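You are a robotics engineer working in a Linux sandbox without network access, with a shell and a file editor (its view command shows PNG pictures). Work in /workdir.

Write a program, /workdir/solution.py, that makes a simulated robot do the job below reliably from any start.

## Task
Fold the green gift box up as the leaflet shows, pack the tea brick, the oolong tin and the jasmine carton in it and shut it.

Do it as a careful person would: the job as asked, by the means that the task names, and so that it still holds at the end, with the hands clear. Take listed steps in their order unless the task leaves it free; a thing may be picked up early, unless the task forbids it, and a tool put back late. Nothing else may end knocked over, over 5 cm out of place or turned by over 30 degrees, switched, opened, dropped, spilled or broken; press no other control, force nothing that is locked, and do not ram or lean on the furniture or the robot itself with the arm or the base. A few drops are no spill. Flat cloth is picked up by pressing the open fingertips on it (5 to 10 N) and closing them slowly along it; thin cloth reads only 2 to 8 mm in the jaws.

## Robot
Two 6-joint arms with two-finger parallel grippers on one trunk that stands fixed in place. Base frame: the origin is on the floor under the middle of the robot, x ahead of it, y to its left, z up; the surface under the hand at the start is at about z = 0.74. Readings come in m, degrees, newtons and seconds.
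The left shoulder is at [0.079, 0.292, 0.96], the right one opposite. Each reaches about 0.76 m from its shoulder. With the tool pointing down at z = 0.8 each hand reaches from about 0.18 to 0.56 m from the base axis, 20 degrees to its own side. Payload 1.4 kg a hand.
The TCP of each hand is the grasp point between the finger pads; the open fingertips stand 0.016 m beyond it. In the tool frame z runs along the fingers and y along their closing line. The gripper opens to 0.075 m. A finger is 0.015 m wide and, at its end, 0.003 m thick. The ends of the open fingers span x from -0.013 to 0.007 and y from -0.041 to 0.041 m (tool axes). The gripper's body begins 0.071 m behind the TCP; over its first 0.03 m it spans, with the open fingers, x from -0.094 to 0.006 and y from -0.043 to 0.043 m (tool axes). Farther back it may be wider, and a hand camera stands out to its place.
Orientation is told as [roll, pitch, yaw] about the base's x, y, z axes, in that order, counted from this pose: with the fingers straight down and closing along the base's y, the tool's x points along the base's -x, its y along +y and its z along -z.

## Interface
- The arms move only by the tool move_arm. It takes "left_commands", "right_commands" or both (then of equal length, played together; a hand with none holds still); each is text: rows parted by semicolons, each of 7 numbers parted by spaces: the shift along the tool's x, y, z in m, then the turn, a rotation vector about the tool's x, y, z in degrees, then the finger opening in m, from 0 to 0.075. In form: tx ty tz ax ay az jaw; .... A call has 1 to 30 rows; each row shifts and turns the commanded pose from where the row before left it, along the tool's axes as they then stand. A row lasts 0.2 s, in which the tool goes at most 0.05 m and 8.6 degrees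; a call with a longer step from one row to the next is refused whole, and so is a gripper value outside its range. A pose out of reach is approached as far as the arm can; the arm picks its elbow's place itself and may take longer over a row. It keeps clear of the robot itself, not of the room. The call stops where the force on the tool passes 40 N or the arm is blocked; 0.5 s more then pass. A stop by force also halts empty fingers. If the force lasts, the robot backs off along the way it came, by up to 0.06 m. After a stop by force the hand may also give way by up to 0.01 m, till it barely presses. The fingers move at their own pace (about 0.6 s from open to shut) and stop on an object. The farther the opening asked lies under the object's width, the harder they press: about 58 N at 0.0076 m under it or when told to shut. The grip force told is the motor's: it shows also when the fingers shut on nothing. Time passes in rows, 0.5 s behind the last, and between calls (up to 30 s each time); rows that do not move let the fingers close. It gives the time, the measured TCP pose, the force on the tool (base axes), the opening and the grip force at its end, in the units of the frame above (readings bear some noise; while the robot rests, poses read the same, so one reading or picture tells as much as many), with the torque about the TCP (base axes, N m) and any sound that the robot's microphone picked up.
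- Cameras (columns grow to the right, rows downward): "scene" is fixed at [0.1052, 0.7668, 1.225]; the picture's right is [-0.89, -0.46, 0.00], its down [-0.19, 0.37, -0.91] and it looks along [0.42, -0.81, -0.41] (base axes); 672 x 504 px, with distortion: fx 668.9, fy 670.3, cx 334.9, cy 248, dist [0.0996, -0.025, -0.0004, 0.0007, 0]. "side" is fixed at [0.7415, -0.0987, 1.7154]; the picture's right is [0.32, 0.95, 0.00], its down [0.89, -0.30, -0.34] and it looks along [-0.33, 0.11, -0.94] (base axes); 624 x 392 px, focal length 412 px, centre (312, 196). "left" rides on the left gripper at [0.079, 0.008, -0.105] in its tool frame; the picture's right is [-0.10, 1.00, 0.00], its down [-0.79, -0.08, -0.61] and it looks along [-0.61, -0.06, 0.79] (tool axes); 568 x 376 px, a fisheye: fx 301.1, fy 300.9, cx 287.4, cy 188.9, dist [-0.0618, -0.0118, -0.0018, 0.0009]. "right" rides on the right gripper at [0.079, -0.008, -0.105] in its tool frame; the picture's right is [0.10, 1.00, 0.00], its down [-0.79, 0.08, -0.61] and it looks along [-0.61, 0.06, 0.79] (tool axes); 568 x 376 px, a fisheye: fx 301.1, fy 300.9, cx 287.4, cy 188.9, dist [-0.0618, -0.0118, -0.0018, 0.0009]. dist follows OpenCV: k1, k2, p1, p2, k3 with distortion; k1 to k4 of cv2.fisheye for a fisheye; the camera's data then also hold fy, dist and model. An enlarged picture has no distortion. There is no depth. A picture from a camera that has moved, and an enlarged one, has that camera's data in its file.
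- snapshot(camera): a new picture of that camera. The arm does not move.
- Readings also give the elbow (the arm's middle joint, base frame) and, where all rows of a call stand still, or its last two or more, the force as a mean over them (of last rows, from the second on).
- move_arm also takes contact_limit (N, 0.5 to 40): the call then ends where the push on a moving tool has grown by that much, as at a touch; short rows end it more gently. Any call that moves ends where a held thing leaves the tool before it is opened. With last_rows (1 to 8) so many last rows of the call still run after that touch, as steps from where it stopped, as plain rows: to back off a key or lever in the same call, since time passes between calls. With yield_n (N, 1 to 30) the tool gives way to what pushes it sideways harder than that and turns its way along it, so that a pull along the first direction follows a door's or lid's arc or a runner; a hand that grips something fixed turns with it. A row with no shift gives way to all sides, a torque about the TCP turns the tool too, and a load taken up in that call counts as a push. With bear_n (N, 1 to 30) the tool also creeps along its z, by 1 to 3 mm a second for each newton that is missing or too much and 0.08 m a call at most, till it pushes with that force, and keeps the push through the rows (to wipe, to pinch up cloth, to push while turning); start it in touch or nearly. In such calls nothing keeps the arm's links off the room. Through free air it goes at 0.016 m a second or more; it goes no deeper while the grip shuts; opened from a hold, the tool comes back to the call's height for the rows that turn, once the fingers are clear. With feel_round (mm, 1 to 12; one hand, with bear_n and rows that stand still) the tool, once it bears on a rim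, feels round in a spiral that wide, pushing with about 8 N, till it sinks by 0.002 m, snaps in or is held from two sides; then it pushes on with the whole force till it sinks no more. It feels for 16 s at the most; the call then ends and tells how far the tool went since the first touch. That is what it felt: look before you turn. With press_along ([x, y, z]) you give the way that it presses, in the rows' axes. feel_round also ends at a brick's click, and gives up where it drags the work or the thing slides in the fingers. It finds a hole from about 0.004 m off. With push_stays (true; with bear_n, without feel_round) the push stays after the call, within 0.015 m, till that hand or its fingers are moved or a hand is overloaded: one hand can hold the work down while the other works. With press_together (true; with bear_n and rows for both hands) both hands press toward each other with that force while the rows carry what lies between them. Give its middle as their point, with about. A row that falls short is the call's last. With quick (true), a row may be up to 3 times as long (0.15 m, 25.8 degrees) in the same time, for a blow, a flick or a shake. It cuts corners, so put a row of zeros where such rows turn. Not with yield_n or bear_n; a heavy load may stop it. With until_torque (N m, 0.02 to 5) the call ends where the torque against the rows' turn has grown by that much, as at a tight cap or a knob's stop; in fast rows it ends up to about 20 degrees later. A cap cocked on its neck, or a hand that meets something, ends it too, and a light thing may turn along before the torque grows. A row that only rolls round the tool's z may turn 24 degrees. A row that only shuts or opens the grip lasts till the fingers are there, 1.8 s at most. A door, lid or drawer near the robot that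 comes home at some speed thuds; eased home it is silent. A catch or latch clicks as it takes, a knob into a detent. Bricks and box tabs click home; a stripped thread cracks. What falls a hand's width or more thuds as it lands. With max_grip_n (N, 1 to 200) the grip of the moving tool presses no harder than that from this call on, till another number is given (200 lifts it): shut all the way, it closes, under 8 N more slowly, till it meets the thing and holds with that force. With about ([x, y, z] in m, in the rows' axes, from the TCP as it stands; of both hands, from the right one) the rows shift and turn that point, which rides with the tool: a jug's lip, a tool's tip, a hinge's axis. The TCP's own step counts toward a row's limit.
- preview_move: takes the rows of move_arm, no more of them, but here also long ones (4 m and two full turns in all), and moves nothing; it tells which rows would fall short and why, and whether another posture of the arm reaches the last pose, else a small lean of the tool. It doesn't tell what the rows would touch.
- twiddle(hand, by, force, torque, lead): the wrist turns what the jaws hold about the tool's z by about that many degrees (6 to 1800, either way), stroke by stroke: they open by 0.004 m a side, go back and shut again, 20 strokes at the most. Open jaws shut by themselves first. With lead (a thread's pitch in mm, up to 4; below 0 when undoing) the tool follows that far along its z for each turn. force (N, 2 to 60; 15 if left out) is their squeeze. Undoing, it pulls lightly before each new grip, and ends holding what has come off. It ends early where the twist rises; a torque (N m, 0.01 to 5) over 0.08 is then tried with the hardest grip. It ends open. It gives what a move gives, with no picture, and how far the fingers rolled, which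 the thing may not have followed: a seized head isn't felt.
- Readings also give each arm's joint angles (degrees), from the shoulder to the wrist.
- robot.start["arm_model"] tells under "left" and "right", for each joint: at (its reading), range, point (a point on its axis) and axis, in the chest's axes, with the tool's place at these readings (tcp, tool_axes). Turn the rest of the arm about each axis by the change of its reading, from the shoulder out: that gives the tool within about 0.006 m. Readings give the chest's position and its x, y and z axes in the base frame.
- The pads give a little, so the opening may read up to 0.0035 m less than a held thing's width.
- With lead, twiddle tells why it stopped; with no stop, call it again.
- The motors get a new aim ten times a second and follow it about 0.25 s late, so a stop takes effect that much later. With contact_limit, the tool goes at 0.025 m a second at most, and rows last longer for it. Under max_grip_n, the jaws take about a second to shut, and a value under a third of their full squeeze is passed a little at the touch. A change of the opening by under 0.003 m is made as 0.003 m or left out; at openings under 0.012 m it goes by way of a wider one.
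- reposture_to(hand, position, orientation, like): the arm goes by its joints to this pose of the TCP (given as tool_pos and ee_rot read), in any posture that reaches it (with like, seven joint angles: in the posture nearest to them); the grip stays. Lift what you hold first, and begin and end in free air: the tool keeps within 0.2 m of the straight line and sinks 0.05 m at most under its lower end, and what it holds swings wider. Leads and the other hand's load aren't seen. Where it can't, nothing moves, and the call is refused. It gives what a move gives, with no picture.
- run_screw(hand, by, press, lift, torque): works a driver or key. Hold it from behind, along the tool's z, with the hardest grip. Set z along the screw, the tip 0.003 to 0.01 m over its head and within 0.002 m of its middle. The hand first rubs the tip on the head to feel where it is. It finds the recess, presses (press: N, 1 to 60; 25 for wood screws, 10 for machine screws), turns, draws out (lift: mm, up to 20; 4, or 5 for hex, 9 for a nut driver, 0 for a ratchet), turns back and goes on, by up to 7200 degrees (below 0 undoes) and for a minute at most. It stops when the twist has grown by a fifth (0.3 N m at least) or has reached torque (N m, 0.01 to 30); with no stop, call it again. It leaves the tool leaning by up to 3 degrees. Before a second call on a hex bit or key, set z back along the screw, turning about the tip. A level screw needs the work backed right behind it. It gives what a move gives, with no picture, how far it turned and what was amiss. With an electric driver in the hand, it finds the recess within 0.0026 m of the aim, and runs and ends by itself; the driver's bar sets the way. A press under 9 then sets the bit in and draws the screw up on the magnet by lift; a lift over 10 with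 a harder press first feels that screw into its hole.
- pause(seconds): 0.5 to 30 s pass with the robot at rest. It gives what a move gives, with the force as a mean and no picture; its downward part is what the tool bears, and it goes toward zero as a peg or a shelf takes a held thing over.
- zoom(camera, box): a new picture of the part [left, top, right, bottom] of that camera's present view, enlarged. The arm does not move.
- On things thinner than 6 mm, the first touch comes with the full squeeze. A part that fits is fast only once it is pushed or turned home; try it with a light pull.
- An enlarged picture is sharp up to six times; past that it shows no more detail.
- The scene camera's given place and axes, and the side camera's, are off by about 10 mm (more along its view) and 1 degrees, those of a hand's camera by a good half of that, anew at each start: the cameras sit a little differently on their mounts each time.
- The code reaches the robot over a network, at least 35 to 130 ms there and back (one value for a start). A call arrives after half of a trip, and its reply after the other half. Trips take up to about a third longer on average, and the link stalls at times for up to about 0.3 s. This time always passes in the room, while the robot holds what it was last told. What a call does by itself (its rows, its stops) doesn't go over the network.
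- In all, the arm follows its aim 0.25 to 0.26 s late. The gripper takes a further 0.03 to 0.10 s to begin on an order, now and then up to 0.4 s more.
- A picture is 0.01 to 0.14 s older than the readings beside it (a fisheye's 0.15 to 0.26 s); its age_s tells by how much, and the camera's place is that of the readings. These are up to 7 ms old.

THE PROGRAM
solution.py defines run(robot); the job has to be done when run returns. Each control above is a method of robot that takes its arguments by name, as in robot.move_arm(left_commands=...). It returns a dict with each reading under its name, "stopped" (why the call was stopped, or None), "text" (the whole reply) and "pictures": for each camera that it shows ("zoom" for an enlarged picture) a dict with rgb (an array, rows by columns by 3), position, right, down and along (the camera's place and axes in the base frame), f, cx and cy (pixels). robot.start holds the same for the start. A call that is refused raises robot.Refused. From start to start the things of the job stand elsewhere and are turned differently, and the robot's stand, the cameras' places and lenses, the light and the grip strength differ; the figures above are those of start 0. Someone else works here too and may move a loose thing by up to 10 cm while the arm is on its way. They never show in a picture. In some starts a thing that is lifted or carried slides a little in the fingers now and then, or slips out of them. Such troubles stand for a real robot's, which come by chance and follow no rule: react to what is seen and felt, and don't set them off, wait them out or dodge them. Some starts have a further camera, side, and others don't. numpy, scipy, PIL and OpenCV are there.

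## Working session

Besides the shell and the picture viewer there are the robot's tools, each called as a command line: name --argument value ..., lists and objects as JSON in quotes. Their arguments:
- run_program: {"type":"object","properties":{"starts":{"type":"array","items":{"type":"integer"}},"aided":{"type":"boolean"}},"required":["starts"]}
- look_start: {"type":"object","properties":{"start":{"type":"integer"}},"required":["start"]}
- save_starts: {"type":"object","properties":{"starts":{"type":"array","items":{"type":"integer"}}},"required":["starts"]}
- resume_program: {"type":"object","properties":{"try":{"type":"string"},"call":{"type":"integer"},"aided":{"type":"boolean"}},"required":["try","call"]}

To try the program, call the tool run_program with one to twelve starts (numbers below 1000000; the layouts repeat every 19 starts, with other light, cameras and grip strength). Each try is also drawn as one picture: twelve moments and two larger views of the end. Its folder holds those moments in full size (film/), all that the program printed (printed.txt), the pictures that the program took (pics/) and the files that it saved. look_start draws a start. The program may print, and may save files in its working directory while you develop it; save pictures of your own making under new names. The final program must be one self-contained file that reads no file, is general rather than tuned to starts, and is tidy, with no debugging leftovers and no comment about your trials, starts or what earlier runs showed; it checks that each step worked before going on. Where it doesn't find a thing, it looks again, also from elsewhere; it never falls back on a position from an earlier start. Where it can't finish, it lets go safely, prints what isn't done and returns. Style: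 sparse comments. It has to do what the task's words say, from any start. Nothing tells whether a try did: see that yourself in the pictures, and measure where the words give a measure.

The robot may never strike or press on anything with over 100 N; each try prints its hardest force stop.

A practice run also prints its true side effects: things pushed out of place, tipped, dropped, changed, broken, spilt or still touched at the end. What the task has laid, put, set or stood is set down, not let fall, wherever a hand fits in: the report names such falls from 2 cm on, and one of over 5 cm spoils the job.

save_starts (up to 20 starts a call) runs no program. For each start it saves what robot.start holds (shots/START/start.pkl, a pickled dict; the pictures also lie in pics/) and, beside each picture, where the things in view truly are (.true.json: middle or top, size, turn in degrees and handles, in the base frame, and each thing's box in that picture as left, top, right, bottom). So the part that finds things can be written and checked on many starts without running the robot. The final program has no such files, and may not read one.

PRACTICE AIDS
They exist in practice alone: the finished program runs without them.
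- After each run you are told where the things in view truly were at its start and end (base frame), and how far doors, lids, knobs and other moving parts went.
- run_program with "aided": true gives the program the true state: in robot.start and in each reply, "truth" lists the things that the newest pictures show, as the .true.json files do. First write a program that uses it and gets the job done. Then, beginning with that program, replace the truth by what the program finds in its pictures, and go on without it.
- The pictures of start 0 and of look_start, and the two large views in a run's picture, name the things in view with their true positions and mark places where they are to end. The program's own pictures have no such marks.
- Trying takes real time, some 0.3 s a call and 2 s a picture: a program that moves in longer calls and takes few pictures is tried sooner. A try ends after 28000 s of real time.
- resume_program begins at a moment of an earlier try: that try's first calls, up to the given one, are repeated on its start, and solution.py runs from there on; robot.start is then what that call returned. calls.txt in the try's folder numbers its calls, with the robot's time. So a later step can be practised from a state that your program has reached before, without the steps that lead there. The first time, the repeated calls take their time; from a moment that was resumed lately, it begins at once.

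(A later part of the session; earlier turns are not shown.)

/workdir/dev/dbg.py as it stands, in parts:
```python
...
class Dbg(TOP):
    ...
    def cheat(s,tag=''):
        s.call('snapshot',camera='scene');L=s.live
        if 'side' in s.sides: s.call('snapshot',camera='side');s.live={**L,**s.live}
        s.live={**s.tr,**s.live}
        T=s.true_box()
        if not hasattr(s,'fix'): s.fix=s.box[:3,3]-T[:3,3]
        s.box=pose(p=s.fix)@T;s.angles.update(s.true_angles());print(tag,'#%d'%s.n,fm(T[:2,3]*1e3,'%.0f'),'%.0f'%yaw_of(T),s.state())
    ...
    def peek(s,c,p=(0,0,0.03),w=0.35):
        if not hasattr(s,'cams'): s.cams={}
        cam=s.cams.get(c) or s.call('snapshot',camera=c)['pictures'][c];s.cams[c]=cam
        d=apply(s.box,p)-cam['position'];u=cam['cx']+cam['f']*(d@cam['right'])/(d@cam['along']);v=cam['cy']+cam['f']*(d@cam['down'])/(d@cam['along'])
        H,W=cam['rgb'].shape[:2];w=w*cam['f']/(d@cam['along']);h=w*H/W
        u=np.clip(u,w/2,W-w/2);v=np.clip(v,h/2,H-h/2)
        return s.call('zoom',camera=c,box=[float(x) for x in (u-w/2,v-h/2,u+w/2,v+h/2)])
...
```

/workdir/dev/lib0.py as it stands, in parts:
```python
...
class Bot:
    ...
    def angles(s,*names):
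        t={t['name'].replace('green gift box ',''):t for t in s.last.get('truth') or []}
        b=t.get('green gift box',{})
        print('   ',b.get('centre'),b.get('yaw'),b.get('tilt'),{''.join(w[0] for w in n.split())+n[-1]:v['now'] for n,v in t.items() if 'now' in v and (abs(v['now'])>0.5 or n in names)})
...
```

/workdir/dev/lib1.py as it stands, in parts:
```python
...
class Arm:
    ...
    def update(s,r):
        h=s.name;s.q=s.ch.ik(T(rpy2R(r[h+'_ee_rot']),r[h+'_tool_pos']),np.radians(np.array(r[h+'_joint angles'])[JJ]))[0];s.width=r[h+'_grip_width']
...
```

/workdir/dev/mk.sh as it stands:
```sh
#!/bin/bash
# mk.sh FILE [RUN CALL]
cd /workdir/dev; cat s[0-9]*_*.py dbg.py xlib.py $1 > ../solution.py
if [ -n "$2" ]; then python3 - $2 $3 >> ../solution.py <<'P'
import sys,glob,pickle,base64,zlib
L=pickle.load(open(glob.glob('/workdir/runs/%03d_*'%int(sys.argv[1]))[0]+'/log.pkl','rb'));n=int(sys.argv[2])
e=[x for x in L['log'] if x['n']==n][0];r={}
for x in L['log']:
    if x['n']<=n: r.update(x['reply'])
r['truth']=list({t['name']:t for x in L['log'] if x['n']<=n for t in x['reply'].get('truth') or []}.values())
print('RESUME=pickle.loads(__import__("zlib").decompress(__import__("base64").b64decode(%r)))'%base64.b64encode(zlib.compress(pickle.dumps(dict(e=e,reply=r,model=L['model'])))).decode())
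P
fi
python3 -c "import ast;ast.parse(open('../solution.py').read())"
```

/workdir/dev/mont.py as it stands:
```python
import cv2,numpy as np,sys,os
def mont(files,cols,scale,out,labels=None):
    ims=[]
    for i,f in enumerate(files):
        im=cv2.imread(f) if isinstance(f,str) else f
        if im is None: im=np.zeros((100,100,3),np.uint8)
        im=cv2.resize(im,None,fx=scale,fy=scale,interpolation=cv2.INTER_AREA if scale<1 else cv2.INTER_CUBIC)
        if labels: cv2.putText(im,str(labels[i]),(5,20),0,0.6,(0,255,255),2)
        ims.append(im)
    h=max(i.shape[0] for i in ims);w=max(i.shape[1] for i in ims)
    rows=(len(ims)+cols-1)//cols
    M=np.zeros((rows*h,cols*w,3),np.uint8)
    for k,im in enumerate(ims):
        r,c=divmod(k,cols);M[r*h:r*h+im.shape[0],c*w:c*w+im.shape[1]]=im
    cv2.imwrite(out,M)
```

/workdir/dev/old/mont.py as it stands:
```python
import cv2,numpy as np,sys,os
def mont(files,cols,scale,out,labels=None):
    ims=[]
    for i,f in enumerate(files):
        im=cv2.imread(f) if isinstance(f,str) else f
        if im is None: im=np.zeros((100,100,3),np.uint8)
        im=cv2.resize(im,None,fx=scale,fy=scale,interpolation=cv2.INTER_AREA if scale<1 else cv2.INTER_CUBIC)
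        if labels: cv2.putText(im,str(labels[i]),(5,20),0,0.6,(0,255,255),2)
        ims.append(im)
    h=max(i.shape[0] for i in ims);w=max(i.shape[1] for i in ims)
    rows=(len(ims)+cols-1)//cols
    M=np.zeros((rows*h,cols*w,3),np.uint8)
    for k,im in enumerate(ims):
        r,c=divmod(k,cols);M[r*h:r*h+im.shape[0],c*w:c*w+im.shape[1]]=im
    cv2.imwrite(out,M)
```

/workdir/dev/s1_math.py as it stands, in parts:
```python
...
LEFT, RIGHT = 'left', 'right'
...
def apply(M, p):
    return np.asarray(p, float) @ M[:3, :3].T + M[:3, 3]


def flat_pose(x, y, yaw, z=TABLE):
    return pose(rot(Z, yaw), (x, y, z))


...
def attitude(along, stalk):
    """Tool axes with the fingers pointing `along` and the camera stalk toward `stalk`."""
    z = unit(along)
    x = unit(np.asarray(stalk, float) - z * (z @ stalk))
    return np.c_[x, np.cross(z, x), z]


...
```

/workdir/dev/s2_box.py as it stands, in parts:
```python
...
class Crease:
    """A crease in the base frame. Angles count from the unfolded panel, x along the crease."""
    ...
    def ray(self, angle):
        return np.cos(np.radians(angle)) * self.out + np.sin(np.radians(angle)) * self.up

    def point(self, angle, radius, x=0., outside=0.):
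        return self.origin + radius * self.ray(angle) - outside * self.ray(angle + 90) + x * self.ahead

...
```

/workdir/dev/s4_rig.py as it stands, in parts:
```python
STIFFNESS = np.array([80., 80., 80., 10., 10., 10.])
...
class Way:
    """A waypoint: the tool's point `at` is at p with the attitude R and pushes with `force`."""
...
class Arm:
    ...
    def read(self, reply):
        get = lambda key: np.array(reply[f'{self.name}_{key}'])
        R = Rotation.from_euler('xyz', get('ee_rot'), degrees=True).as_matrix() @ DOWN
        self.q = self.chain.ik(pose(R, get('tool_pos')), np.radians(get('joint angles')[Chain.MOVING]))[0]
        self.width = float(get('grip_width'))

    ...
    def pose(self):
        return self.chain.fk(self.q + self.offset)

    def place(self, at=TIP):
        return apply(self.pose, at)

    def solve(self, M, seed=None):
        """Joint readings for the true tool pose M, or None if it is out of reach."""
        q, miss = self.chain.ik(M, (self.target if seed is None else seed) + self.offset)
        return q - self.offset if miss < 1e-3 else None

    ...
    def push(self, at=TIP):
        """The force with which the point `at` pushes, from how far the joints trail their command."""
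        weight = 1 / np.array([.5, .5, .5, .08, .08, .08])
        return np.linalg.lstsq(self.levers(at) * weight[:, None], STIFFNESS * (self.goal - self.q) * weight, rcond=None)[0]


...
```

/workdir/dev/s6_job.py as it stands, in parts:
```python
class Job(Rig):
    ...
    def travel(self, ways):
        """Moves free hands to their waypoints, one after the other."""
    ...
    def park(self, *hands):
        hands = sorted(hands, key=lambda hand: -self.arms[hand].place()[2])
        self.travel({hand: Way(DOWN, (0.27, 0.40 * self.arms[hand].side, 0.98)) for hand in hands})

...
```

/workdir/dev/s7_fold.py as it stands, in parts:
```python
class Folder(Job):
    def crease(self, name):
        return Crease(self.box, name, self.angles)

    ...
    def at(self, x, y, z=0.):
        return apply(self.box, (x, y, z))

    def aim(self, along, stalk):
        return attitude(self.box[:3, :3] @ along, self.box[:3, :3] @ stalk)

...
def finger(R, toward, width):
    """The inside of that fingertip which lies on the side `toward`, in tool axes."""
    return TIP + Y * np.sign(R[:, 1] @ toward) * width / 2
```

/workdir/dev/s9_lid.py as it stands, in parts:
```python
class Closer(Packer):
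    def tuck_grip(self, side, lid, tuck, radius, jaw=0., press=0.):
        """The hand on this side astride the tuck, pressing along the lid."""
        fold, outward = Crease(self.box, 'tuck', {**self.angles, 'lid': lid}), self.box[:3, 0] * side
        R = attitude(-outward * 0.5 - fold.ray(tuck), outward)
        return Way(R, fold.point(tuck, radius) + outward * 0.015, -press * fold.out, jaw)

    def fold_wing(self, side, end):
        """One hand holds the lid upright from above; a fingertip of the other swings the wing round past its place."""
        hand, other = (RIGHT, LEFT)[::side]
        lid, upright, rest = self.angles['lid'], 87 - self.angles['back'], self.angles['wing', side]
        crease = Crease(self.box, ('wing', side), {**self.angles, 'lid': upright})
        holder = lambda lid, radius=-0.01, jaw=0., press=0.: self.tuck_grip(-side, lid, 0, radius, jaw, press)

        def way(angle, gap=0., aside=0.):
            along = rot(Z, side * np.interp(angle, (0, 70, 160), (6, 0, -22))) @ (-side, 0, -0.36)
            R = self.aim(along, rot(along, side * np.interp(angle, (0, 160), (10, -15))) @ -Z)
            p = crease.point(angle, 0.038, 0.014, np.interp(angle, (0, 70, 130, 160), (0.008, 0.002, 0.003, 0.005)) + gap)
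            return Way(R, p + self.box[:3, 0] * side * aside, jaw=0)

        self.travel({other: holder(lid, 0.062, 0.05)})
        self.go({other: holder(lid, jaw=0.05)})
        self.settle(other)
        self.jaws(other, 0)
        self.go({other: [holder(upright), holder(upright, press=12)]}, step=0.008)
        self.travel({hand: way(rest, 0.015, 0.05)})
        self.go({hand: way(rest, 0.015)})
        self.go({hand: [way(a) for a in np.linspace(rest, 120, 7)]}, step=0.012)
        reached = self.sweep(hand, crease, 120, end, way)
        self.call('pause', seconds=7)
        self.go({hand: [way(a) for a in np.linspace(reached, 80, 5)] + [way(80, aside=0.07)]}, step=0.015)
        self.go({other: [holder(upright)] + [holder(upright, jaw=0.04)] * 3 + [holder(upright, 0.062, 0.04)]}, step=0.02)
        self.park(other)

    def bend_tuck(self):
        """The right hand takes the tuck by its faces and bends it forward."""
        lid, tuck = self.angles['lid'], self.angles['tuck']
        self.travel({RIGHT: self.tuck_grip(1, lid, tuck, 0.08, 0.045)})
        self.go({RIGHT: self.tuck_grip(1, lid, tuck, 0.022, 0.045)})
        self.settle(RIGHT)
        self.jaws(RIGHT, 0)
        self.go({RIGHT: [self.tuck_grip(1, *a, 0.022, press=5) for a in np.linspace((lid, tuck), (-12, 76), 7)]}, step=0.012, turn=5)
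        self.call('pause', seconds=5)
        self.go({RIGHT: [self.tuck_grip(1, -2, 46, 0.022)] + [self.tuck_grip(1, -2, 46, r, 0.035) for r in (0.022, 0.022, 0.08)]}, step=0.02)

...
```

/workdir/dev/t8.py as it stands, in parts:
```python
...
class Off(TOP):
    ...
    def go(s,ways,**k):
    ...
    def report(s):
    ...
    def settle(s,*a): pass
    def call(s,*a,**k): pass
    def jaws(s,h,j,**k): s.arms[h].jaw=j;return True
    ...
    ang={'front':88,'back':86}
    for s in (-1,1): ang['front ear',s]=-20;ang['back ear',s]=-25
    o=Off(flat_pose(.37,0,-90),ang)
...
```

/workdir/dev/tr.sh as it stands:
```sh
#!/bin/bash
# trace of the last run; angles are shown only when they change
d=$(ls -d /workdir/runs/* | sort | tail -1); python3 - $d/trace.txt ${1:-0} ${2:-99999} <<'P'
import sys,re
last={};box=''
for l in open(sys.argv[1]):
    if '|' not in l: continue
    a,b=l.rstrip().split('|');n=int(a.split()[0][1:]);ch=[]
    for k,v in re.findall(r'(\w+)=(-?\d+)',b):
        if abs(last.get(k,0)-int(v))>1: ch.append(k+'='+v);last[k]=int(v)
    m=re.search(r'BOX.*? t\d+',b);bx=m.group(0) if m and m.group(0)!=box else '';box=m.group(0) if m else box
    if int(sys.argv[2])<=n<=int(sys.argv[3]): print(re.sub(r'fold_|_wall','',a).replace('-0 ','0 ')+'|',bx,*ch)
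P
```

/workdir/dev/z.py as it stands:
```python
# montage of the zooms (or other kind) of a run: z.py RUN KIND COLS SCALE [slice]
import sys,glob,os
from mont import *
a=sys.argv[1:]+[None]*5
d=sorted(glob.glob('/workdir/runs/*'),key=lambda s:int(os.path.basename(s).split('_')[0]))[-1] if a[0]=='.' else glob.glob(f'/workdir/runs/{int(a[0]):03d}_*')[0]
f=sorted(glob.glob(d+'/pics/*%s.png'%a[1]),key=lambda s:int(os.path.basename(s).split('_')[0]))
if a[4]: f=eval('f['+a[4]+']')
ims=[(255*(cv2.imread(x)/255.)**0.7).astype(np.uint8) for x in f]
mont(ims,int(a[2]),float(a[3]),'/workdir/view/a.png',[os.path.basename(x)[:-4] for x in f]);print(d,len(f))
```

```bash
cd /workdir/dev; ./tr.sh 448 495; python3 z.py . zoom 3 0.7
```

```text
#448 press:906 l -89 -11 110 f 0 0 1 g0 |  back=89 front=90 Lfe=90 Linn=101 Lwin=91 Lout=90 Ltop=78 Rwin=94 Rtop=82 tuck=7
#449 press:907 l -88 -11 68 f 0 0 0 g0 | 
#450 press:908 l -88 -10 67 f 1 0 0 g0 | 
#451 press:909 l -90 -16 56 f 0 0 -20 g0 |  Linn=91 Ltop=90 Rinn=97
#452 press:910 l -89 -11 105 f 1 -1 3 g0 |  Ltop=88
#453 park:606 l -411 -64 242 f 1 0 -1 g0 |  Rbe=90 Rout=90
#456 bend_tuck:1010 r 16 49 242 f -1 0 0 g45 | 
#457 bend_tuck:1011 r 17 56 189 f -1 1 -1 g45 | 
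#458 bend_tuck:1012 r 16 55 184 f -1 0 -1 g45 | 
#459 bend_tuck:1013 r 15 55 183 f -1 0 0 g2 |  tuck=5
#460 bend_tuck:1014 r 15 58 171 f 0 0 -5 g2 | BOX 1 -1 8 y1 t8 tuck=70
#462 bend_tuck:1016 r 16 6 220 f 0 -1 1 g35 |  tuck=39
#467 shut_lid:1043 l -92 -6 113 f 2 0 -1 g0 | 
#468 shut_lid:1043 r -3 64 202 f -1 0 1 g0 | 
#469 shut_lid:1044 l -91 -6 69 f 2 0 -1 g0 r -2 48 190 f 0 0 1 g0 | 
#470 shut_lid:1045 l -91 -8 64 f 0 0 1 g0 r -7 46 193 f 0 0 1 g0 | 
#471 shut_lid:1046 l -130 -30 20 f 1 0 -1 g0 | 
#472 follow:1023 r -5 39 186 f 0 0 0 g0 |  lid=2
#473 follow:1023 r -5 31 182 f 0 0 0 g0 |  back=91 lid=6 tuck=41
#474 follow:1023 r -7 27 177 f 0 -1 -1 g0 |  lid=9
#475 follow:1023 r -8 24 172 f -1 0 -2 g0 |  lid=12
#476 follow:1023 r -10 25 164 f 0 -1 -2 g0 | BOX -0 -3 -0 y0 t0 lid=14
#477 follow:1023 r -10 5 157 f -1 0 -4 g0 |  lid=25 tuck=39
#478 follow:1023 r -10 -19 140 f -1 1 -5 g0 |  lid=42
#479 follow:1023 r -8 -31 125 f -1 3 -4 g0 |  lid=53
#480 follow:1023 r -7 -29 117 f 0 1 -2 g0 | BOX 2 6 -0 y0 t0 lid=59
#481 follow:1023 r -7 -33 109 f 0 1 -2 g0 |  lid=64
#482 follow:1023 r -8 -38 100 f -1 2 -3 g0 |  lid=69
#483 follow:1023 r -8 -44 84 f -1 1 -3 g0 |  lid=78
#484 follow:1023 r -8 -46 71 f 0 1 -3 g0 |  lid=86
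#485 shut_lid:1049 r 0 -9 126 f 0 1 -1 g0 | BOX 2 30 -0 y3 t0 lid=53
#486 shut_lid:1050 r 43 -75 23 f 0 0 -1 g0 | BOX 2 36 -0 y5 t0 lid=66 tuck=43
#488 shut_lid:1052 r 3 -30 117 f 0 0 2 g0 l -92 -7 107 f 0 0 2 g0 | BOX -5 51 -0 y3 t0 lid=42 tuck=38
#489 park:606 r 384 -123 241 f 0 0 -1 g0 | 
#490 park:606 l -411 -57 242 f 0 0 -2 g0 | 
/workdir/runs/065_start1 3
```

View /workdir/view/a.png

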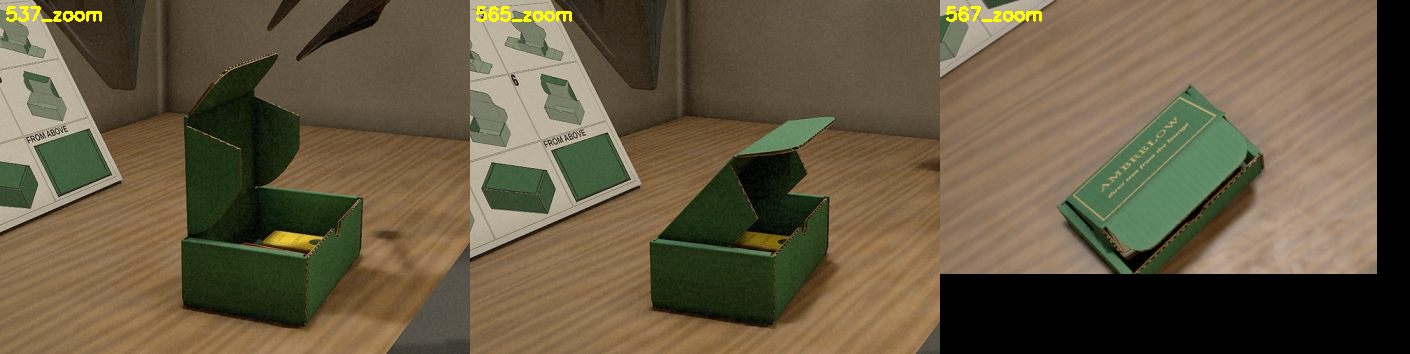

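```bash
cd /workdir/dev; python3 - <<'P'
s=open('s9_lid.py').read()
a=s.index("    def bend_tuck(self):")
s=s[:a]+'''    def follow(self, hand, ways, force=(0, 0, 0)):
        """Goes from waypoint to waypoint, pushing harder by what the hand lagged; returns the last push."""
        arm, free = self.arms[hand], self.box[:3, 0]
        for way in ways:
            way.force = np.asarray(force, float)
            self.go({hand: way}, step=0.012)
            levers, lag = arm.levers(way.at), apply(way.pose, way.at) - arm.place(way.at)
            force = force + 0.6 * np.linalg.solve(levers.T @ (levers / STIFFNESS[:, None]), lag - free * (lag @ free))
            force *= min(1, 9 / np.linalg.norm(force))
        return force

    def bend_tuck(self, end):
        """The right hand takes the tuck by its faces and bends it forward; its upper finger then presses it on."""
        lid, tuck = self.angles['lid'], self.angles['tuck']
        upright = 90 - self.angles['back']
        fold = Crease(self.box, 'tuck', {**self.angles, 'lid': upright})

        def pusher(angle, jaw=0.04, radius=0.03, press=0.):
            R = self.tuck_grip(1, upright, np.interp(angle, (76, 100), (76, 62)), 0).pose[:3, :3]
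            p = fold.point(angle, radius, 0, 0.002) + 0.015 * self.box[:3, 0]
            return Way(R, p, -press * Z, jaw, finger(R, Z, jaw))

        self.travel({RIGHT: self.tuck_grip(1, lid, tuck, 0.075, 0.045)})
        self.go({RIGHT: self.tuck_grip(1, lid, tuck, 0.024, 0.045)})
        self.settle(RIGHT)
        self.jaws(RIGHT, 0)
        self.go({RIGHT: [self.tuck_grip(1, *a, 0.024, press=4) for a in np.linspace((lid, tuck), (upright, 76), 7)]}, step=0.012, turn=5)
        self.go({RIGHT: [pusher(78, jaw, 0.026, 4) for jaw in np.linspace(0.004, 0.04, 7)]})
        self.follow(RIGHT, [pusher(a) for a in (*np.linspace(88, end, 5), end)], -4 * Z)
        self.call('pause', seconds=5)
        self.go({RIGHT: [pusher(a) for a in np.linspace(end, 62, 5)] + [pusher(62, radius=0.08)]}, step=0.015)

    def shut_lid(self):
        """The left hand pins the box; the right one, astride the fold, leads the tuck behind the front wall."""
        def pin(lift, press=0.):
            return Way(self.aim((0.47, 0, -1), X), self.at(-0.085, -0.032, 0.062 + lift), -press * Z, 0.018)

        def astride(lid, tuck, gap=0., slack=0.):
            fold = Crease(self.box, 'tuck', {**self.angles, 'lid': lid})
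            tool = -lid * 0.47
            R = attitude(-0.5 * self.box[:3, 0] - fold.ray(tool), self.box[:3, 0])
            p = fold.point(tuck, 0.032, 0, 0.002 + gap)
            jaw = ((p - fold.origin) @ fold.up + 0.002) / np.cos(np.radians(tool)) + slack
            return Way(R, p + 0.01 * self.box[:3, 0], jaw=jaw, at=finger(R, fold.up, jaw) + 0.006 * X)

        def press(lid, gap=0., force=0.):
            p = self.crease('lid').point(lid, 0.085, 0, 0.002 + gap)
            return Way(self.aim((-0.5, 0.15, -1), X), p, -force * Z, 0)

        lid, tuck = self.angles['lid'], self.angles['tuck']
        self.travel({LEFT: pin(0.05), RIGHT: astride(lid, tuck, 0.035, 0.02)})
        self.go({LEFT: pin(0.005), RIGHT: astride(lid, tuck, 0.005, 0.012)})
        self.settle(LEFT, RIGHT)
        self.go({LEFT: [pin(0, 3), pin(0, 18)]}, step=0.008)
        path = [astride(*a) for a in np.linspace((lid, tuck, 0, 0.012), (max(lid, 10), 114, 0, 0), 5)[1:]]
        self.follow(RIGHT, path + [astride(a, 114) for a in (20, 30, 40, 48, 53, 53, 60, 66, 70) if a > lid])
        self.go({RIGHT: [astride(70, 100, 0, 0.01), astride(70, 100, 0.012, 0.03)], LEFT: [pin(0), pin(0.05)]}, step=0.012)
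        self.go({RIGHT: [press(65, 0.045), press(65, 0.04)]})
        self.go({RIGHT: [press(70), press(80, force=4), press(90, force=6), press(90, force=14)]}, step=0.008)
        self.call('pause', seconds=10)
        self.go({RIGHT: [press(90), press(90, 0.06)]}, step=0.012)


'''
open('s9_lid.py','w').write(s)
P
cat > t14.py <<'P'
from t8 import *
class O(Off):
    def sweep(s,hand,crease,start,end,way,*a,**k):
        s.go({hand:[way(t) for t in np.linspace(start,end,4)]});return end
    def follow(s,hand,ways,*a): s.go({hand:ways})
ang={'front':90,'back':90,'tuck':10}
for s in (-1,1): ang.update({('front ear',s):90,('back ear',s):90,('outer',s):90,('top',s):82,('inner',s):98})
ang.update({('wing',1):90,('wing',-1):90})
o=O(flat_pose(.38,0,-90),ang);o.bend_tuck(125);o.angles.update(tuck=73);o.shut_lid();o.report()
P
python3 t14.py
```

```text
bend_tuck:57 r  mar J4:30 trunk 191 z 231/204 gap 9000 
bend_tuck:58 r  mar J4:41 trunk 175 z 181/203 gap 9000 
bend_tuck:61 r  mar J4:27 trunk 35 z 163/142 gap 9000 tuck:-1
bend_tuck:62 r  mar J4:24 trunk 22 z 127/126 gap 9000 
follow:5 r  mar J3:28 trunk 48 z 62/99 gap 1 lid:-1 tuck:-1
bend_tuck:65 r  mar J4:19 trunk 28 z 110/121 gap 9000 
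shut_lid:85 l  mar J6:7 trunk 155 z 109/136 gap 53 
shut_lid:85 r  mar J4:19 trunk 128 z 209/196 gap 41 
shut_lid:86 l  mar J6:7 trunk 155 z 64/91 gap 60 Lout:5 Ltop:3 Linn:4
shut_lid:86 r  mar J4:27 trunk 133 z 180/197 gap 40 tuck:5
shut_lid:88 l  mar J6:7 trunk 123 z 59/86 gap 43 Lfe:3 Lout:0 Ltop:-1 Linn:-0
shut_lid:91 r  mar J3:38 trunk 81 z 63/104 gap 7 front:4
shut_lid:91 l  mar J6:7 trunk 155 z 59/86 gap 7 Lfe:3 Lout:0 Ltop:-1 Linn:-0
shut_lid:92 r  mar J4:54 trunk 175 z 131/187 gap 9 tuck:1
shut_lid:93 r  mar J3:58 trunk 114 z 59/115 gap 20 tuck:-0
shut_lid:95 r  mar J4:60 trunk 139 z 59/115 gap 14 
```

```bash
cd /workdir/dev; python3 - <<'P'
s=open('s9_lid.py').read()
s=s.replace("R = attitude(-outward * 0.5 - fold.ray(tuck), outward)","R = attitude(-outward * (0.5 + tuck / 250) - fold.ray(tuck), outward)")
s=s.replace("np.interp(angle, (76, 100), (76, 62))","np.interp(jaw, (0.01, 0.04), (76, 60))")
s=s.replace("R = attitude(-0.5 * self.box[:3, 0] - fold.ray(tool), self.box[:3, 0])","R = attitude(-0.7 * self.box[:3, 0] - fold.ray(tool), self.box[:3, 0])")
s=s.replace("p + 0.01 * self.box[:3, 0], jaw=jaw","p + 0.02 * self.box[:3, 0], jaw=jaw")
s=s.replace("""def pin(lift, press=0.):
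            return Way(self.aim((0.47, 0, -1), X), self.at(-0.085, -0.032, 0.062 + lift), -press * Z, 0.018)""","""def pin(lift, press=0., x=-0.085):
            return Way(self.aim((0.5, 0, -1), (1, -0.2, 0)), self.at(x, -0.032, 0.062 + lift), -press * Z, 0.018)""")
s=s.replace("self.go({RIGHT: [astride(70, 100, 0, 0.01), astride(70, 100, 0.012, 0.03)], LEFT: [pin(0), pin(0.05)]}, step=0.012)","self.go({RIGHT: [astride(70, 100, 0, 0.01), astride(70, 100, 0.012, 0.03)]}, step=0.012)\n        self.go({LEFT: [pin(0), pin(0.015, x=-0.09), pin(0.06, x=-0.2)]}, step=0.02)")
open('s9_lid.py','w').write(s)
P
python3 t14.py
cat > x8.py <<'P'
def main(b):
    b.cheat()
    b.bend_tuck(125);b.cheat('tuck');b.peek('scene',(0,0.03,0.08),0.45)
    b.shut_lid();b.park(LEFT,RIGHT);b.cheat('shut');b.peek('scene',(0,0.03,0.08),0.45);b.peek('side',(0,0.03,0.08),0.45)
P
./mk.sh x8.py 65 455; python3 dry.py 2>&1 | tail -3
```

```text
bend_tuck:57 r  mar J4:32 trunk 193 z 231/204 gap 9000 
bend_tuck:58 r  mar J4:42 trunk 176 z 180/203 gap 9000 
bend_tuck:61 r  mar J4:20 trunk 31 z 160/140 gap 9000 tuck:-1
bend_tuck:62 r  mar J4:18 trunk 27 z 133/137 gap 9000 
follow:5 r  mar J3:26 trunk 60 z 62/95 gap 20 lid:-1 tuck:-1
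bend_tuck:65 r  mar J3:24 trunk 60 z 110/120 gap 9000 
shut_lid:85 l  mar J6:21 trunk 155 z 108/130 gap 38 
shut_lid:85 r  mar J4:29 trunk 153 z 209/200 gap 71 
shut_lid:86 l  mar J6:21 trunk 155 z 63/85 gap 89 Lout:3 Ltop:2 Linn:4
shut_lid:86 r  mar J4:36 trunk 156 z 180/200 gap 71 tuck:5
shut_lid:88 l  mar J6:21 trunk 128 z 58/80 gap 73 Lfe:2 Lout:-1 Ltop:-1 Linn:0
shut_lid:91 r  mar J3:30 trunk 79 z 63/100 gap 28 front:4
shut_lid:92 l  mar J6:21 trunk 155 z 58/80 gap 28 Lfe:2 Lout:-1 Ltop:-1 Linn:0
shut_lid:93 r  mar J4:54 trunk 175 z 131/187 gap 121 tuck:1
shut_lid:94 r  mar J3:58 trunk 114 z 59/115 gap 136 tuck:-0
shut_lid:96 r  mar J4:60 trunk 139 z 59/115 gap 126 
    v=np.array(row.split(),float);assert 0<=v[6]<=.075 and np.linalg.norm(v[:3])<=.05 and np.linalg.norm(v[3:6])<=8.6,v
                                         ^^^^^^^^^^^^^^^^^^^^^^^^^^^^^^^^^^^^^^^^^^^^^^^^^^^^^^^^^^^^^^^^^^^^^^^^^^^^
AssertionError: [ 0.0183 -0.0052  0.0279 -0.      0.      0.     -0.0107]
```

```bash
cd /workdir/dev; python3 - <<'P'
s=open('s9_lid.py').read()
s=s.replace("p = fold.point(tuck, 0.032, 0, 0.002 + gap)","p = fold.point(tuck, 0.032, 0, 0.002)")
s=s.replace("p + 0.02 * self.box[:3, 0], jaw=jaw","p + 0.02 * self.box[:3, 0] - gap * R[:, 2], jaw=jaw")
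s=s.replace("astride(70, 100, 0.012, 0.03)","astride(70, 100, 0.03, 0.02)").replace("astride(lid, tuck, 0.035, 0.02)","astride(lid, tuck, 0.045, 0.02)")
open('s9_lid.py','w').write(s)
P
./mk.sh x8.py 65 455; python3 dry.py 2>&1 | tail -3
```

```text
dry: 4 lines []
```

resume_program --try "065_start1" --call 455 --aided true

```text
start 1: the program ran to its end; ended at 836 s after 20 calls; force stops 0; side effects: gift box flap is still touched; picture: runs/066_start1/film.png
truly, at the start (base frame, m): green gift box middle [0.416, -0.169, 0.741], turned 175.0 degrees; tea brick middle [0.422, 0.198, 0.75], turned -94.0 degrees; green gift box inside top [0.415, -0.173, 0.743], turned 175.0 degrees; oolong tin middle [0.396, 0.279, 0.751], turned -149.0 degrees; jasmine carton middle [0.462, -0.5, 0.751], turned 97.0 degrees; green gift box right back ear middle [0.296, -0.241, 0.741], turned to 0.0 degrees (shut 90.0, open 0.0); green gift box right outer wall middle [0.294, -0.159, 0.741], turned to -0.0 degrees (shut 90.0, open 0.0); green gift box back wall middle [0.409, -0.252, 0.741], turned to -0.0 degrees (shut 90.0, open 0.0); green gift box right lid wing middle [0.299, -0.325, 0.741], turned to 0.0 degrees (shut 90.0, open 0.0); green gift box right wall top middle [0.261, -0.156, 0.741], turned to 0.0 degrees (shut 90.0, open 0.0); green gift box right inner wall middle [0.23, -0.153, 0.741], turned to 0.0 degrees (shut 90.0, open 0.0); green gift box lid middle [0.402, -0.333, 0.741], turned to -0.0 degrees (shut 90.0, open 0.0); green gift box right front ear middle [0.309, -0.078, 0.741], turned to -0.0 degrees (shut 90.0, open 0.0); green gift box front wall middle [0.423, -0.087, 0.741], turned to 0.0 degrees (shut 90.0, open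 0.0); green gift box tuck flap middle [0.395, -0.41, 0.741], turned to -0.0 degrees (shut 90.0, open 0.0); green gift box left back ear middle [0.522, -0.26, 0.741], turned to 0.0 degrees (shut 90.0, open 0.0)
truly, at the end (base frame, m): green gift box middle [0.346, -0.017, 0.741], turned -77.0 degrees; tea brick middle [0.34, 0.034, 0.753], turned -89.0 degrees; green gift box inside top [0.35, -0.016, 0.743], turned -77.0 degrees; oolong tin middle [0.353, -0.009, 0.754], turned -84.0 degrees; jasmine carton middle [0.347, -0.062, 0.754], turned 102.0 degrees; green gift box tuck flap middle [0.371, -0.011, 0.922], turned to 40.4 degrees (shut 90.0, open 0.0); green gift box lid middle [0.393, -0.006, 0.852], turned to 3.6 degrees (shut 90.0, open 0.0); green gift box right lid wing middle [0.39, -0.09, 0.851], turned to 94.0 degrees (shut 90.0, open 0.0); green gift box left lid wing middle [0.355, 0.069, 0.851], turned to 90.8 degrees (shut 90.0, open 0.0); green gift box right wall top middle [0.365, -0.105, 0.8], turned to 82.4 degrees (shut 90.0, open 0.0); green gift box left wall top middle [0.326, 0.071, 0.8], turned to 88.3 degrees (shut 90.0, open 0.0); green gift box front wall middle [0.293, -0.029, 0.77], turned to 89.8 degrees (shut 90.0, open 0.0); green gift box back wall middle [0.398, -0.005, 0.771], turned to 91.2 degrees (shut 90.0, open 0.0); green gift box right inner wall middle [0.365, -0.101, 0.772], turned to 96.8 degrees (shut 90.0, open 0.0); green gift box right front ear middle [0.336, -0.112, 0.769], turned to 89.5 degrees (shut 90.0, open 0.0); green gift box right outer wall middle [0.366, -0.108, 0.771], turned to 89.6 degrees (shut 90.0, open 0.0)
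truly, parts that move: green gift box right back ear turns from 90 (shut) to 0 (open) degrees: 0 at the start, 0 to 89.5 on the way, 89.5 at the end; green gift box right outer wall turns from 90 (shut) to 0 (open) degrees: -0 at the start, -0 to 89.6 on the way, 89.6 at the end; green gift box back wall turns from 90 (shut) to 0 (open) degrees: -0 at the start, -0 to 91.2 on the way, 91.2 at the end; green gift box right lid wing turns from 90 (shut) to 0 (open) degrees: 0 at the start, 0 to 94.1 on the way, 94 at the end; green gift box right wall top turns from 90 (shut) to 0 (open) degrees: 0 at the start, 0 to 82.4 on the way, 82.4 at the end; green gift box right inner wall turns from 90 (shut) to 0 (open) degrees: 0 at the start, 0 to 96.9 on the way, 96.8 at the end; green gift box lid turns from 90 (shut) to 0 (open) degrees: -0 at the start, -1.2 to 9 on the way, 3.6 at the end; green gift box right front ear turns from 90 (shut) to 0 (open) degrees: -0 at the start, -0 to 89.5 on the way, 89.5 at the end
 #457 365 -1 -86 back=89 front=90 Lbe=90 Lfe=90 Linn=91 Lwin=91 Lout=90 Ltop=88 Rbe=90 Rfe=90 Rinn=97 Rwin=94 Rout=90 Rtop=82 tuck=7
tuck #473 346 -17 -77 back=91 front=90 Lbe=90 Lfe=90 Linn=91 Lwin=91 Lout=90 Ltop=88 lid=4 Rbe=90 Rfe=90 Rinn=97 Rwin=94 Rout=90 Rtop=82 tuck=40
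GIVEUP the left hand cannot reach a pose that it needs [('main', 1145), ('shut_lid', 1057), ('travel', 591)]
```

```bash
cd /workdir/dev; ./tr.sh
```

```text
#458 bend_tuck:1029 r 17 49 237 f -1 0 0 g45 |  back=89 front=90 Lwin=91 Ltop=88 Rbe=90 Rinn=97 Rwin=94 Rout=90 Rtop=82 tuck=7
#459 bend_tuck:1030 r 16 55 189 f -1 0 -1 g45 | 
#460 bend_tuck:1031 r 16 55 184 f 0 0 0 g45 | 
#461 bend_tuck:1032 r 15 56 185 f -1 0 0 g2 | 
#462 bend_tuck:1033 r 20 34 169 f 0 -1 -4 g2 | BOX 12 -16 6 y11 t6 tuck=81
#463 bend_tuck:1034 r 20 20 152 f -2 2 -5 g40 | BOX 13 -15 -0 y12 t0 lid=4 tuck=56
#464 follow:1012 r 20 18 151 f -1 0 -4 g40 | 
#465 follow:1012 r 20 18 150 f -2 1 -5 g41 | BOX 12 -15 -0 y12 t0 lid=6
#466 follow:1012 r 18 20 149 f -2 0 -5 g41 | 
#467 follow:1012 r 17 21 146 f -2 1 -6 g41 |  tuck=54
#468 follow:1012 r 14 23 143 f -2 1 -8 g41 |  lid=8
#469 follow:1012 r 13 23 140 f -2 1 -8 g41 |  back=91 tuck=52
#471 bend_tuck:1037 r 16 -22 187 f 1 -2 1 g40 | BOX 15 -20 -0 y9 t0 lid=4 tuck=40
```

```bash
cd /workdir/dev; python3 - <<'P'
s=open('s9_lid.py').read()
s=s.replace("R = attitude(-outward * (0.5 + tuck / 250) - fold.ray(tuck), outward)","R = attitude(-outward * lean - fold.ray(tuck), outward)")
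s=s.replace("def tuck_grip(self, side, lid, tuck, radius, jaw=0., press=0.):","def tuck_grip(self, side, lid, tuck, radius, jaw=0., press=0., lean=0.8):")
s=s.replace("self.tuck_grip(-side, lid, 0, radius, jaw, press)","self.tuck_grip(-side, lid, 0, radius, jaw, press, 0.5)")
a=s.index("        def pin(lift");b=s.index("        def astride(")
s=s[:a]+s[b:]
s=s.replace('''    def bend_tuck(self, end):''','''    def pin_wall(self):
        """The left hand pins the box by the top of its left wall; returns the ways that let go."""
        def way(lift, press=0., x=-0.085):
            return Way(self.aim((0.5, 0, -1), (1, -0.4, 0)), self.at(x, -0.032, 0.062 + lift), -press * Z, 0.018)

        self.travel({LEFT: way(0.05)})
        self.go({LEFT: way(0.005)})
        self.settle(LEFT)
        self.go({LEFT: [way(0, 3), way(0, 18)]}, step=0.008)
        return {LEFT: [way(0), way(0.015, x=-0.09), way(0.06, x=-0.2)]}

    def bend_tuck(self, end):''')
s=s.replace('''    def shut_lid(self):
        """The left hand pins the box; the right one, astride the fold, leads the tuck behind the front wall."""''','''    def lead_tuck(self):
        """The right hand, astride the fold, leads the tuck down behind the front wall."""''')
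a=s.index("        def press(lid");b=s.index("        lid, tuck = self.angles['lid'], self.angles['tuck']\n        self.travel({LEFT: pin(0.05)")
s=s[:a]+'''        lid, tuck = self.angles['lid'], self.angles['tuck']
        self.travel({RIGHT: astride(lid, tuck, 0.045, 0.02)})
        self.go({RIGHT: astride(lid, tuck, 0.005, 0.012)})
        self.settle(RIGHT)
        path = [astride(*a) for a in np.linspace((lid, tuck, 0, 0.012), (max(lid, 10), 114, 0, 0), 5)[1:]]
        self.follow(RIGHT, path + [astride(a, 114) for a in (20, 30, 40, 48, 53, 53, 60, 66, 70) if a > lid])
        self.go({RIGHT: [astride(70, 100, 0, 0.01), astride(70, 100, 0.04, 0.02)]}, step=0.012)

    def press_lid(self):
        def way(lid, gap=0., force=0.):
            return Way(self.aim((-0.5, 0.15, -1), X), self.crease('lid').point(lid, 0.085, 0, 0.002 + gap), -force * Z, 0)

        self.travel({RIGHT: way(65, 0.04)})
        self.go({RIGHT: [way(70), way(80, force=4), way(90, force=6), way(90, force=14)]}, step=0.008)
        self.call('pause', seconds=10)
        self.go({RIGHT: [way(90), way(90, 0.06)]}, step=0.012)


'''
open('s9_lid.py','w').write(s)
s=open('t14.py').read()
s=s.replace("o.bend_tuck(125);o.angles.update(tuck=73);o.shut_lid();","up=o.pin_wall();o.bend_tuck(125);o.angles.update(tuck=73);o.lead_tuck();o.go(up);o.press_lid();")
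open('t14.py','w').write(s)
P
python3 t14.py
cat > x8.py <<'P'
def main(b):
    b.cheat();up=b.pin_wall()
    b.bend_tuck(125);b.cheat('tuck');b.peek('scene',(0,0.03,0.08),0.45)
    b.lead_tuck();b.go(up);b.cheat('led');b.peek('scene',(0,0.03,0.08),0.45);b.press_lid();b.park(LEFT,RIGHT);b.cheat('shut');b.peek('scene',(0,0.03,0.08),0.45);b.peek('side',(0,0.03,0.08),0.45)
P
./mk.sh x8.py 65 455; python3 dry.py 2>&1 | tail -3
```

```text
pin_wall:51 l  mar J6:33 trunk 157 z 107/129 gap 9000 
pin_wall:52 l  mar J6:33 trunk 156 z 62/84 gap 9000 Lout:3 Ltop:1 Linn:4
pin_wall:54 l  mar J6:33 trunk 127 z 57/79 gap 9000 Lfe:3 Lout:-1 Ltop:-1 Linn:-0
bend_tuck:68 r  mar J4:42 trunk 244 z 230/208 gap 101 
bend_tuck:69 r  mar J4:52 trunk 211 z 180/206 gap 84 
bend_tuck:72 r  mar J4:20 trunk 31 z 161/140 gap 30 tuck:-1
bend_tuck:73 r  mar J4:18 trunk 27 z 133/137 gap 30 
follow:5 r  mar J3:25 trunk 58 z 62/95 gap 24 lid:-1 tuck:-1
bend_tuck:76 r  mar J3:23 trunk 58 z 110/119 gap 30 
lead_tuck:89 r  mar J4:28 trunk 173 z 212/202 gap 118 
lead_tuck:90 r  mar J4:37 trunk 157 z 179/201 gap 91 tuck:4
lead_tuck:94 r  mar J3:26 trunk 72 z 63/100 gap 34 front:4
<module>:9 l  mar J6:33 trunk 156 z 57/79 gap 47 Lfe:3 Lout:-1 Ltop:-1 Linn:-0
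press_lid:100 r  mar J4:55 trunk 175 z 131/187 gap 126 tuck:2
press_lid:101 r  mar J3:58 trunk 114 z 59/115 gap 134 tuck:-0
press_lid:103 r  mar J4:60 trunk 139 z 59/115 gap 129 
dry: 5 lines []
```

resume_program --try "065_start1" --call 455 --aided true

```text
start 1: the program ran to its end; ended at 891 s after 56 calls; force stops 0; side effects: none; picture: runs/067_start1/film.png
truly, at the start (base frame, m): green gift box middle [0.416, -0.169, 0.741], turned 175.0 degrees; tea brick middle [0.422, 0.198, 0.75], turned -94.0 degrees; green gift box inside top [0.415, -0.173, 0.743], turned 175.0 degrees; oolong tin middle [0.396, 0.279, 0.751], turned -149.0 degrees; jasmine carton middle [0.462, -0.5, 0.751], turned 97.0 degrees; green gift box right back ear middle [0.296, -0.241, 0.741], turned to 0.0 degrees (shut 90.0, open 0.0); green gift box right outer wall middle [0.294, -0.159, 0.741], turned to -0.0 degrees (shut 90.0, open 0.0); green gift box back wall middle [0.409, -0.252, 0.741], turned to -0.0 degrees (shut 90.0, open 0.0); green gift box right lid wing middle [0.299, -0.325, 0.741], turned to 0.0 degrees (shut 90.0, open 0.0); green gift box right wall top middle [0.261, -0.156, 0.741], turned to 0.0 degrees (shut 90.0, open 0.0); green gift box right inner wall middle [0.23, -0.153, 0.741], turned to 0.0 degrees (shut 90.0, open 0.0); green gift box lid middle [0.402, -0.333, 0.741], turned to -0.0 degrees (shut 90.0, open 0.0); green gift box right front ear middle [0.309, -0.078, 0.741], turned to -0.0 degrees (shut 90.0, open 0.0); green gift box front wall middle [0.423, -0.087, 0.741], turned to 0.0 degrees (shut 90.0, open 0.0); green gift box tuck flap middle [0.395, -0.41, 0.741], turned to -0.0 degrees (shut 90.0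, open 0.0); green gift box left back ear middle [0.522, -0.26, 0.741], turned to 0.0 degrees (shut 90.0, open 0.0)
truly, at the end (base frame, m): green gift box middle [0.421, 0.036, 0.741], turned -86.0 degrees; tea brick middle [0.423, 0.087, 0.753], turned -96.0 degrees; green gift box inside top [0.425, 0.037, 0.743], turned -86.0 degrees; oolong tin middle [0.427, 0.041, 0.754], turned -93.0 degrees; jasmine carton middle [0.412, -0.01, 0.754], turned 92.0 degrees; green gift box left lid wing middle [0.415, 0.118, 0.817], turned to 90.7 degrees (shut 90.0, open 0.0); green gift box left wall top middle [0.415, 0.126, 0.8], turned to 88.3 degrees (shut 90.0, open 0.0); green gift box left outer wall middle [0.415, 0.13, 0.771], turned to 89.5 degrees (shut 90.0, open 0.0); green gift box left inner wall middle [0.416, 0.123, 0.771], turned to 91.0 degrees (shut 90.0, open 0.0); green gift box tuck flap middle [0.369, 0.033, 0.868], turned to 37.0 degrees (shut 90.0, open 0.0); green gift box right lid wing middle [0.425, -0.044, 0.817], turned to 93.9 degrees (shut 90.0, open 0.0); green gift box right wall top middle [0.427, -0.054, 0.8], turned to 82.7 degrees (shut 90.0, open 0.0); green gift box right outer wall middle [0.427, -0.057, 0.771], turned to 89.6 degrees (shut 90.0, open 0.0); green gift box lid middle [0.434, 0.037, 0.833], turned to 49.2 degrees (shut 90.0, open 0.0); green gift box right inner wall middle [0.427, -0.05, 0.772], turned to 96.5 degrees (shut 90.0, open 0.0); green gift box front wall middle [0.368, 0.033, 0.77], turned to 90.6 degrees (shut 90.0, open 0.0)
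truly, parts that move: green gift box right back ear turns from 90 (shut) to 0 (open) degrees: 0 at the start, 0 to 89.5 on the way, 89.5 at the end; green gift box right outer wall turns from 90 (shut) to 0 (open) degrees: -0 at the start, -0 to 89.6 on the way, 89.6 at the end; green gift box back wall turns from 90 (shut) to 0 (open) degrees: -0 at the start, -0 to 91.3 on the way, 90.9 at the end; green gift box right lid wing turns from 90 (shut) to 0 (open) degrees: 0 at the start, 0 to 94.1 on the way, 93.9 at the end; green gift box right wall top turns from 90 (shut) to 0 (open) degrees: 0 at the start, 0 to 82.7 on the way, 82.7 at the end; green gift box right inner wall turns from 90 (shut) to 0 (open) degrees: 0 at the start, 0 to 96.9 on the way, 96.5 at the end; green gift box lid turns from 90 (shut) to 0 (open) degrees: -0 at the start, -1.2 to 89.5 on the way, 49.2 at the end; green gift box right front ear turns from 90 (shut) to 0 (open) degrees: -0 at the start, -0 to -0 on the way, -0 at the end
 #457 365 -1 -86 back=89 front=90 Lbe=90 Lfe=90 Linn=91 Lwin=91 Lout=90 Ltop=88 Rbe=90 Rfe=90 Rinn=97 Rwin=94 Rout=90 Rtop=82 tuck=7
tuck #477 365 -1 -86 back=91 front=90 Lbe=90 Lfe=90 Linn=91 Lwin=91 Lout=90 Ltop=88 Rbe=90 Rfe=90 Rinn=97 Rwin=94 Rout=90 Rtop=82 tuck=37
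led #499 366 -1 -85 back=91 front=90 Lbe=90 Lfe=90 Linn=91 Lwin=91 Lout=90 Ltop=88 lid=70 Rbe=90 Rfe=90 Rinn=97 Rwin=94 Rout=90 Rtop=83 tuck=33
shut #508 421 36 -86 back=91 front=91 Lbe=90 Lfe=90 Linn=91 Lwin=91 Lout=90 Ltop=88 lid=49 Rbe=90 Rfe=90 Rinn=96 Rwin=94 Rout=90 Rtop=83 tuck=37
```

```bash
cd /workdir/dev; ./tr.sh;  python3 z.py . zoom 4 0.55
```

```text
#458 pin:1023 l -87 -31 112 f 1 0 0 g18 |  back=89 front=90 Linn=91 Lwin=91 Lout=90 Ltop=88 Rinn=97 Rwin=94 Rtop=82 tuck=7
#459 pin:1024 l -87 -32 67 f 2 0 -1 g18 | 
#460 pin:1025 l -86 -33 66 f 2 0 0 g18 | 
#461 pin:1026 l -95 -35 54 f 2 0 -17 g18 | 
#462 bend_tuck:1040 r 16 50 240 f -1 0 -1 g45 | 
#463 bend_tuck:1041 r 16 55 190 f -1 0 -1 g45 |  Rbe=90
#464 bend_tuck:1042 r 16 56 186 f -1 0 -1 g45 | 
#465 bend_tuck:1043 r 15 56 186 f -1 0 -1 g2 | 
#466 bend_tuck:1044 r 17 33 171 f 0 -1 -3 g2 |  tuck=76
#467 bend_tuck:1045 r 17 22 156 f 0 0 -4 g40 |  lid=5 tuck=57
#468 follow:1012 r 15 18 156 f 0 0 -4 g40 | 
#469 follow:1012 r 15 19 155 f -2 1 -6 g40 | 
#470 follow:1012 r 13 20 151 f -2 1 -7 g40 |  lid=8 tuck=54
#471 follow:1012 r 12 22 148 f -2 1 -7 g40 | 
#472 follow:1012 r 10 23 143 f -2 1 -8 g40 |  back=91 lid=12 tuck=49
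#473 follow:1012 r 10 24 141 f -1 0 -8 g40 |  tuck=47
#475 bend_tuck:1048 r 15 -23 185 f 3 -4 2 g40 |  tuck=37
#480 lead_tuck:1061 r 42 51 227 f 0 0 1 g40 | 
#481 lead_tuck:1062 r 20 48 200 f -1 0 -1 g32 | 
#482 lead_tuck:1063 r 18 48 198 f -1 0 -1 g32 | 
#483 follow:1012 r 16 42 188 f -1 0 -1 g37 |  lid=6 tuck=41
#484 follow:1012 r 14 35 179 f 0 0 -1 g37 |  lid=12 tuck=44
#485 follow:1012 r 12 29 168 f 0 -1 -2 g37 |  lid=20
#486 follow:1012 r 11 22 157 f -1 0 -4 g32 |  lid=28 tuck=37
#487 follow:1012 r 11 -4 138 f -1 2 -3 g32 |  lid=45
#488 follow:1012 r 12 -15 126 f 0 2 -2 g32 |  lid=56 Rout=90
#489 follow:1012 r 12 -22 115 f 0 2 -1 g35 |  lid=64
#490 follow:1012 r 12 -28 106 f 0 2 -2 g35 |  Lwin=94 lid=70
#491 follow:1012 r 13 -31 100 f -1 4 -3 g35 |  lid=74
#492 follow:1012 r 13 -30 100 f -1 4 -4 g35 | 
#493 follow:1012 r 13 -32 94 f -5 8 -9 g35 |  Lwin=96 lid=79
#494 follow:1012 r 13 -33 82 f -3 7 -6 g38 |  Lwin=91 lid=88 tuck=32
#495 follow:1012 r 12 -32 81 f -6 10 -10 g38 |  lid=90 tuck=20
#496 lead_tuck:1066 r 36 -49 113 f -1 1 -1 g60 |  lid=71 tuck=32
#497 main:1152 l -202 -35 120 f 0 0 1 g18 | 
#501 press_lid:1072 r 1 -9 132 f 0 0 0 g0 | BOX -15 28 -0 y-1 t0 lid=50 tuck=37
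#502 press_lid:1073 r 42 -78 21 f 0 0 -1 g0 | BOX -13 33 -0 y1 t0 lid=69 tuck=41
#504 press_lid:1075 r 3 -34 115 f 1 -1 2 g0 | BOX -33 58 -0 y-2 t0 lid=50 tuck=37
#505 park:606 l -411 -59 241 f 0 0 -1 g18 | 
#506 park:606 r 386 -127 240 f 0 0 0 g0 | BOX -32 58 -0 y-1 t0
/workdir/runs/067_start1 4
```

```bash
cd /workdir/dev; cat > t15.py <<'P'
from t8 import *
ang={'front':90,'back':90,'tuck':10}
for s in (-1,1): ang.update({('front ear',s):90,('back ear',s):90,('outer',s):90,('top',s):82,('inner',s):98})
ang.update({('wing',1):90,('wing',-1):90})
for bx in (.37,.40):
 for lean in (0.8,1.3,2):
  for t in (76,86,96,106):
    o=Off(flat_pose(bx,0,-90),ang);o.angles['tuck']=t
    o.go({RIGHT:o.tuck_grip(1,0,t,0.03,0.0,0,lean)});print(bx,lean,t,end=' ');o.report()
P
python3 t15.py
```

```text
0.37 0.8 76 <module>:9 r  mar J4:13 trunk 35 z 162/142 gap 9000 tuck:-1
0.37 0.8 86 <module>:9 r UNREACH
0.37 0.8 96 <module>:9 r UNREACH
0.37 0.8 106 <module>:9 r UNREACH
0.37 1.3 76 <module>:9 r  mar J4:6 trunk 32 z 159/139 gap 9000 tuck:-1
0.37 1.3 86 <module>:9 r UNREACH
0.37 1.3 96 <module>:9 r UNREACH
0.37 1.3 106 <module>:9 r UNREACH
0.37 2 76 <module>:9 r  mar J4:3 trunk 38 z 156/136 gap 9000 tuck:-1
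0.37 2 86 <module>:9 r UNREACH
0.37 2 96 <module>:9 r UNREACH
0.37 2 106 <module>:9 r UNREACH
0.4 0.8 76 <module>:9 r  mar J4:16 trunk 45 z 162/142 gap 9000 tuck:-1
0.4 0.8 86 <module>:9 r UNREACH
0.4 0.8 96 <module>:9 r UNREACH
0.4 0.8 106 <module>:9 r UNREACH
0.4 1.3 76 <module>:9 r  mar J4:10 trunk 49 z 159/139 gap 9000 tuck:-1
0.4 1.3 86 <module>:9 r UNREACH
0.4 1.3 96 <module>:9 r UNREACH
0.4 1.3 106 <module>:9 r UNREACH
0.4 2 76 <module>:9 r  mar J4:7 trunk 62 z 156/136 gap 9000 tuck:-1
0.4 2 86 <module>:9 r UNREACH
0.4 2 96 <module>:9 r UNREACH
0.4 2 106 <module>:9 r UNREACH
```

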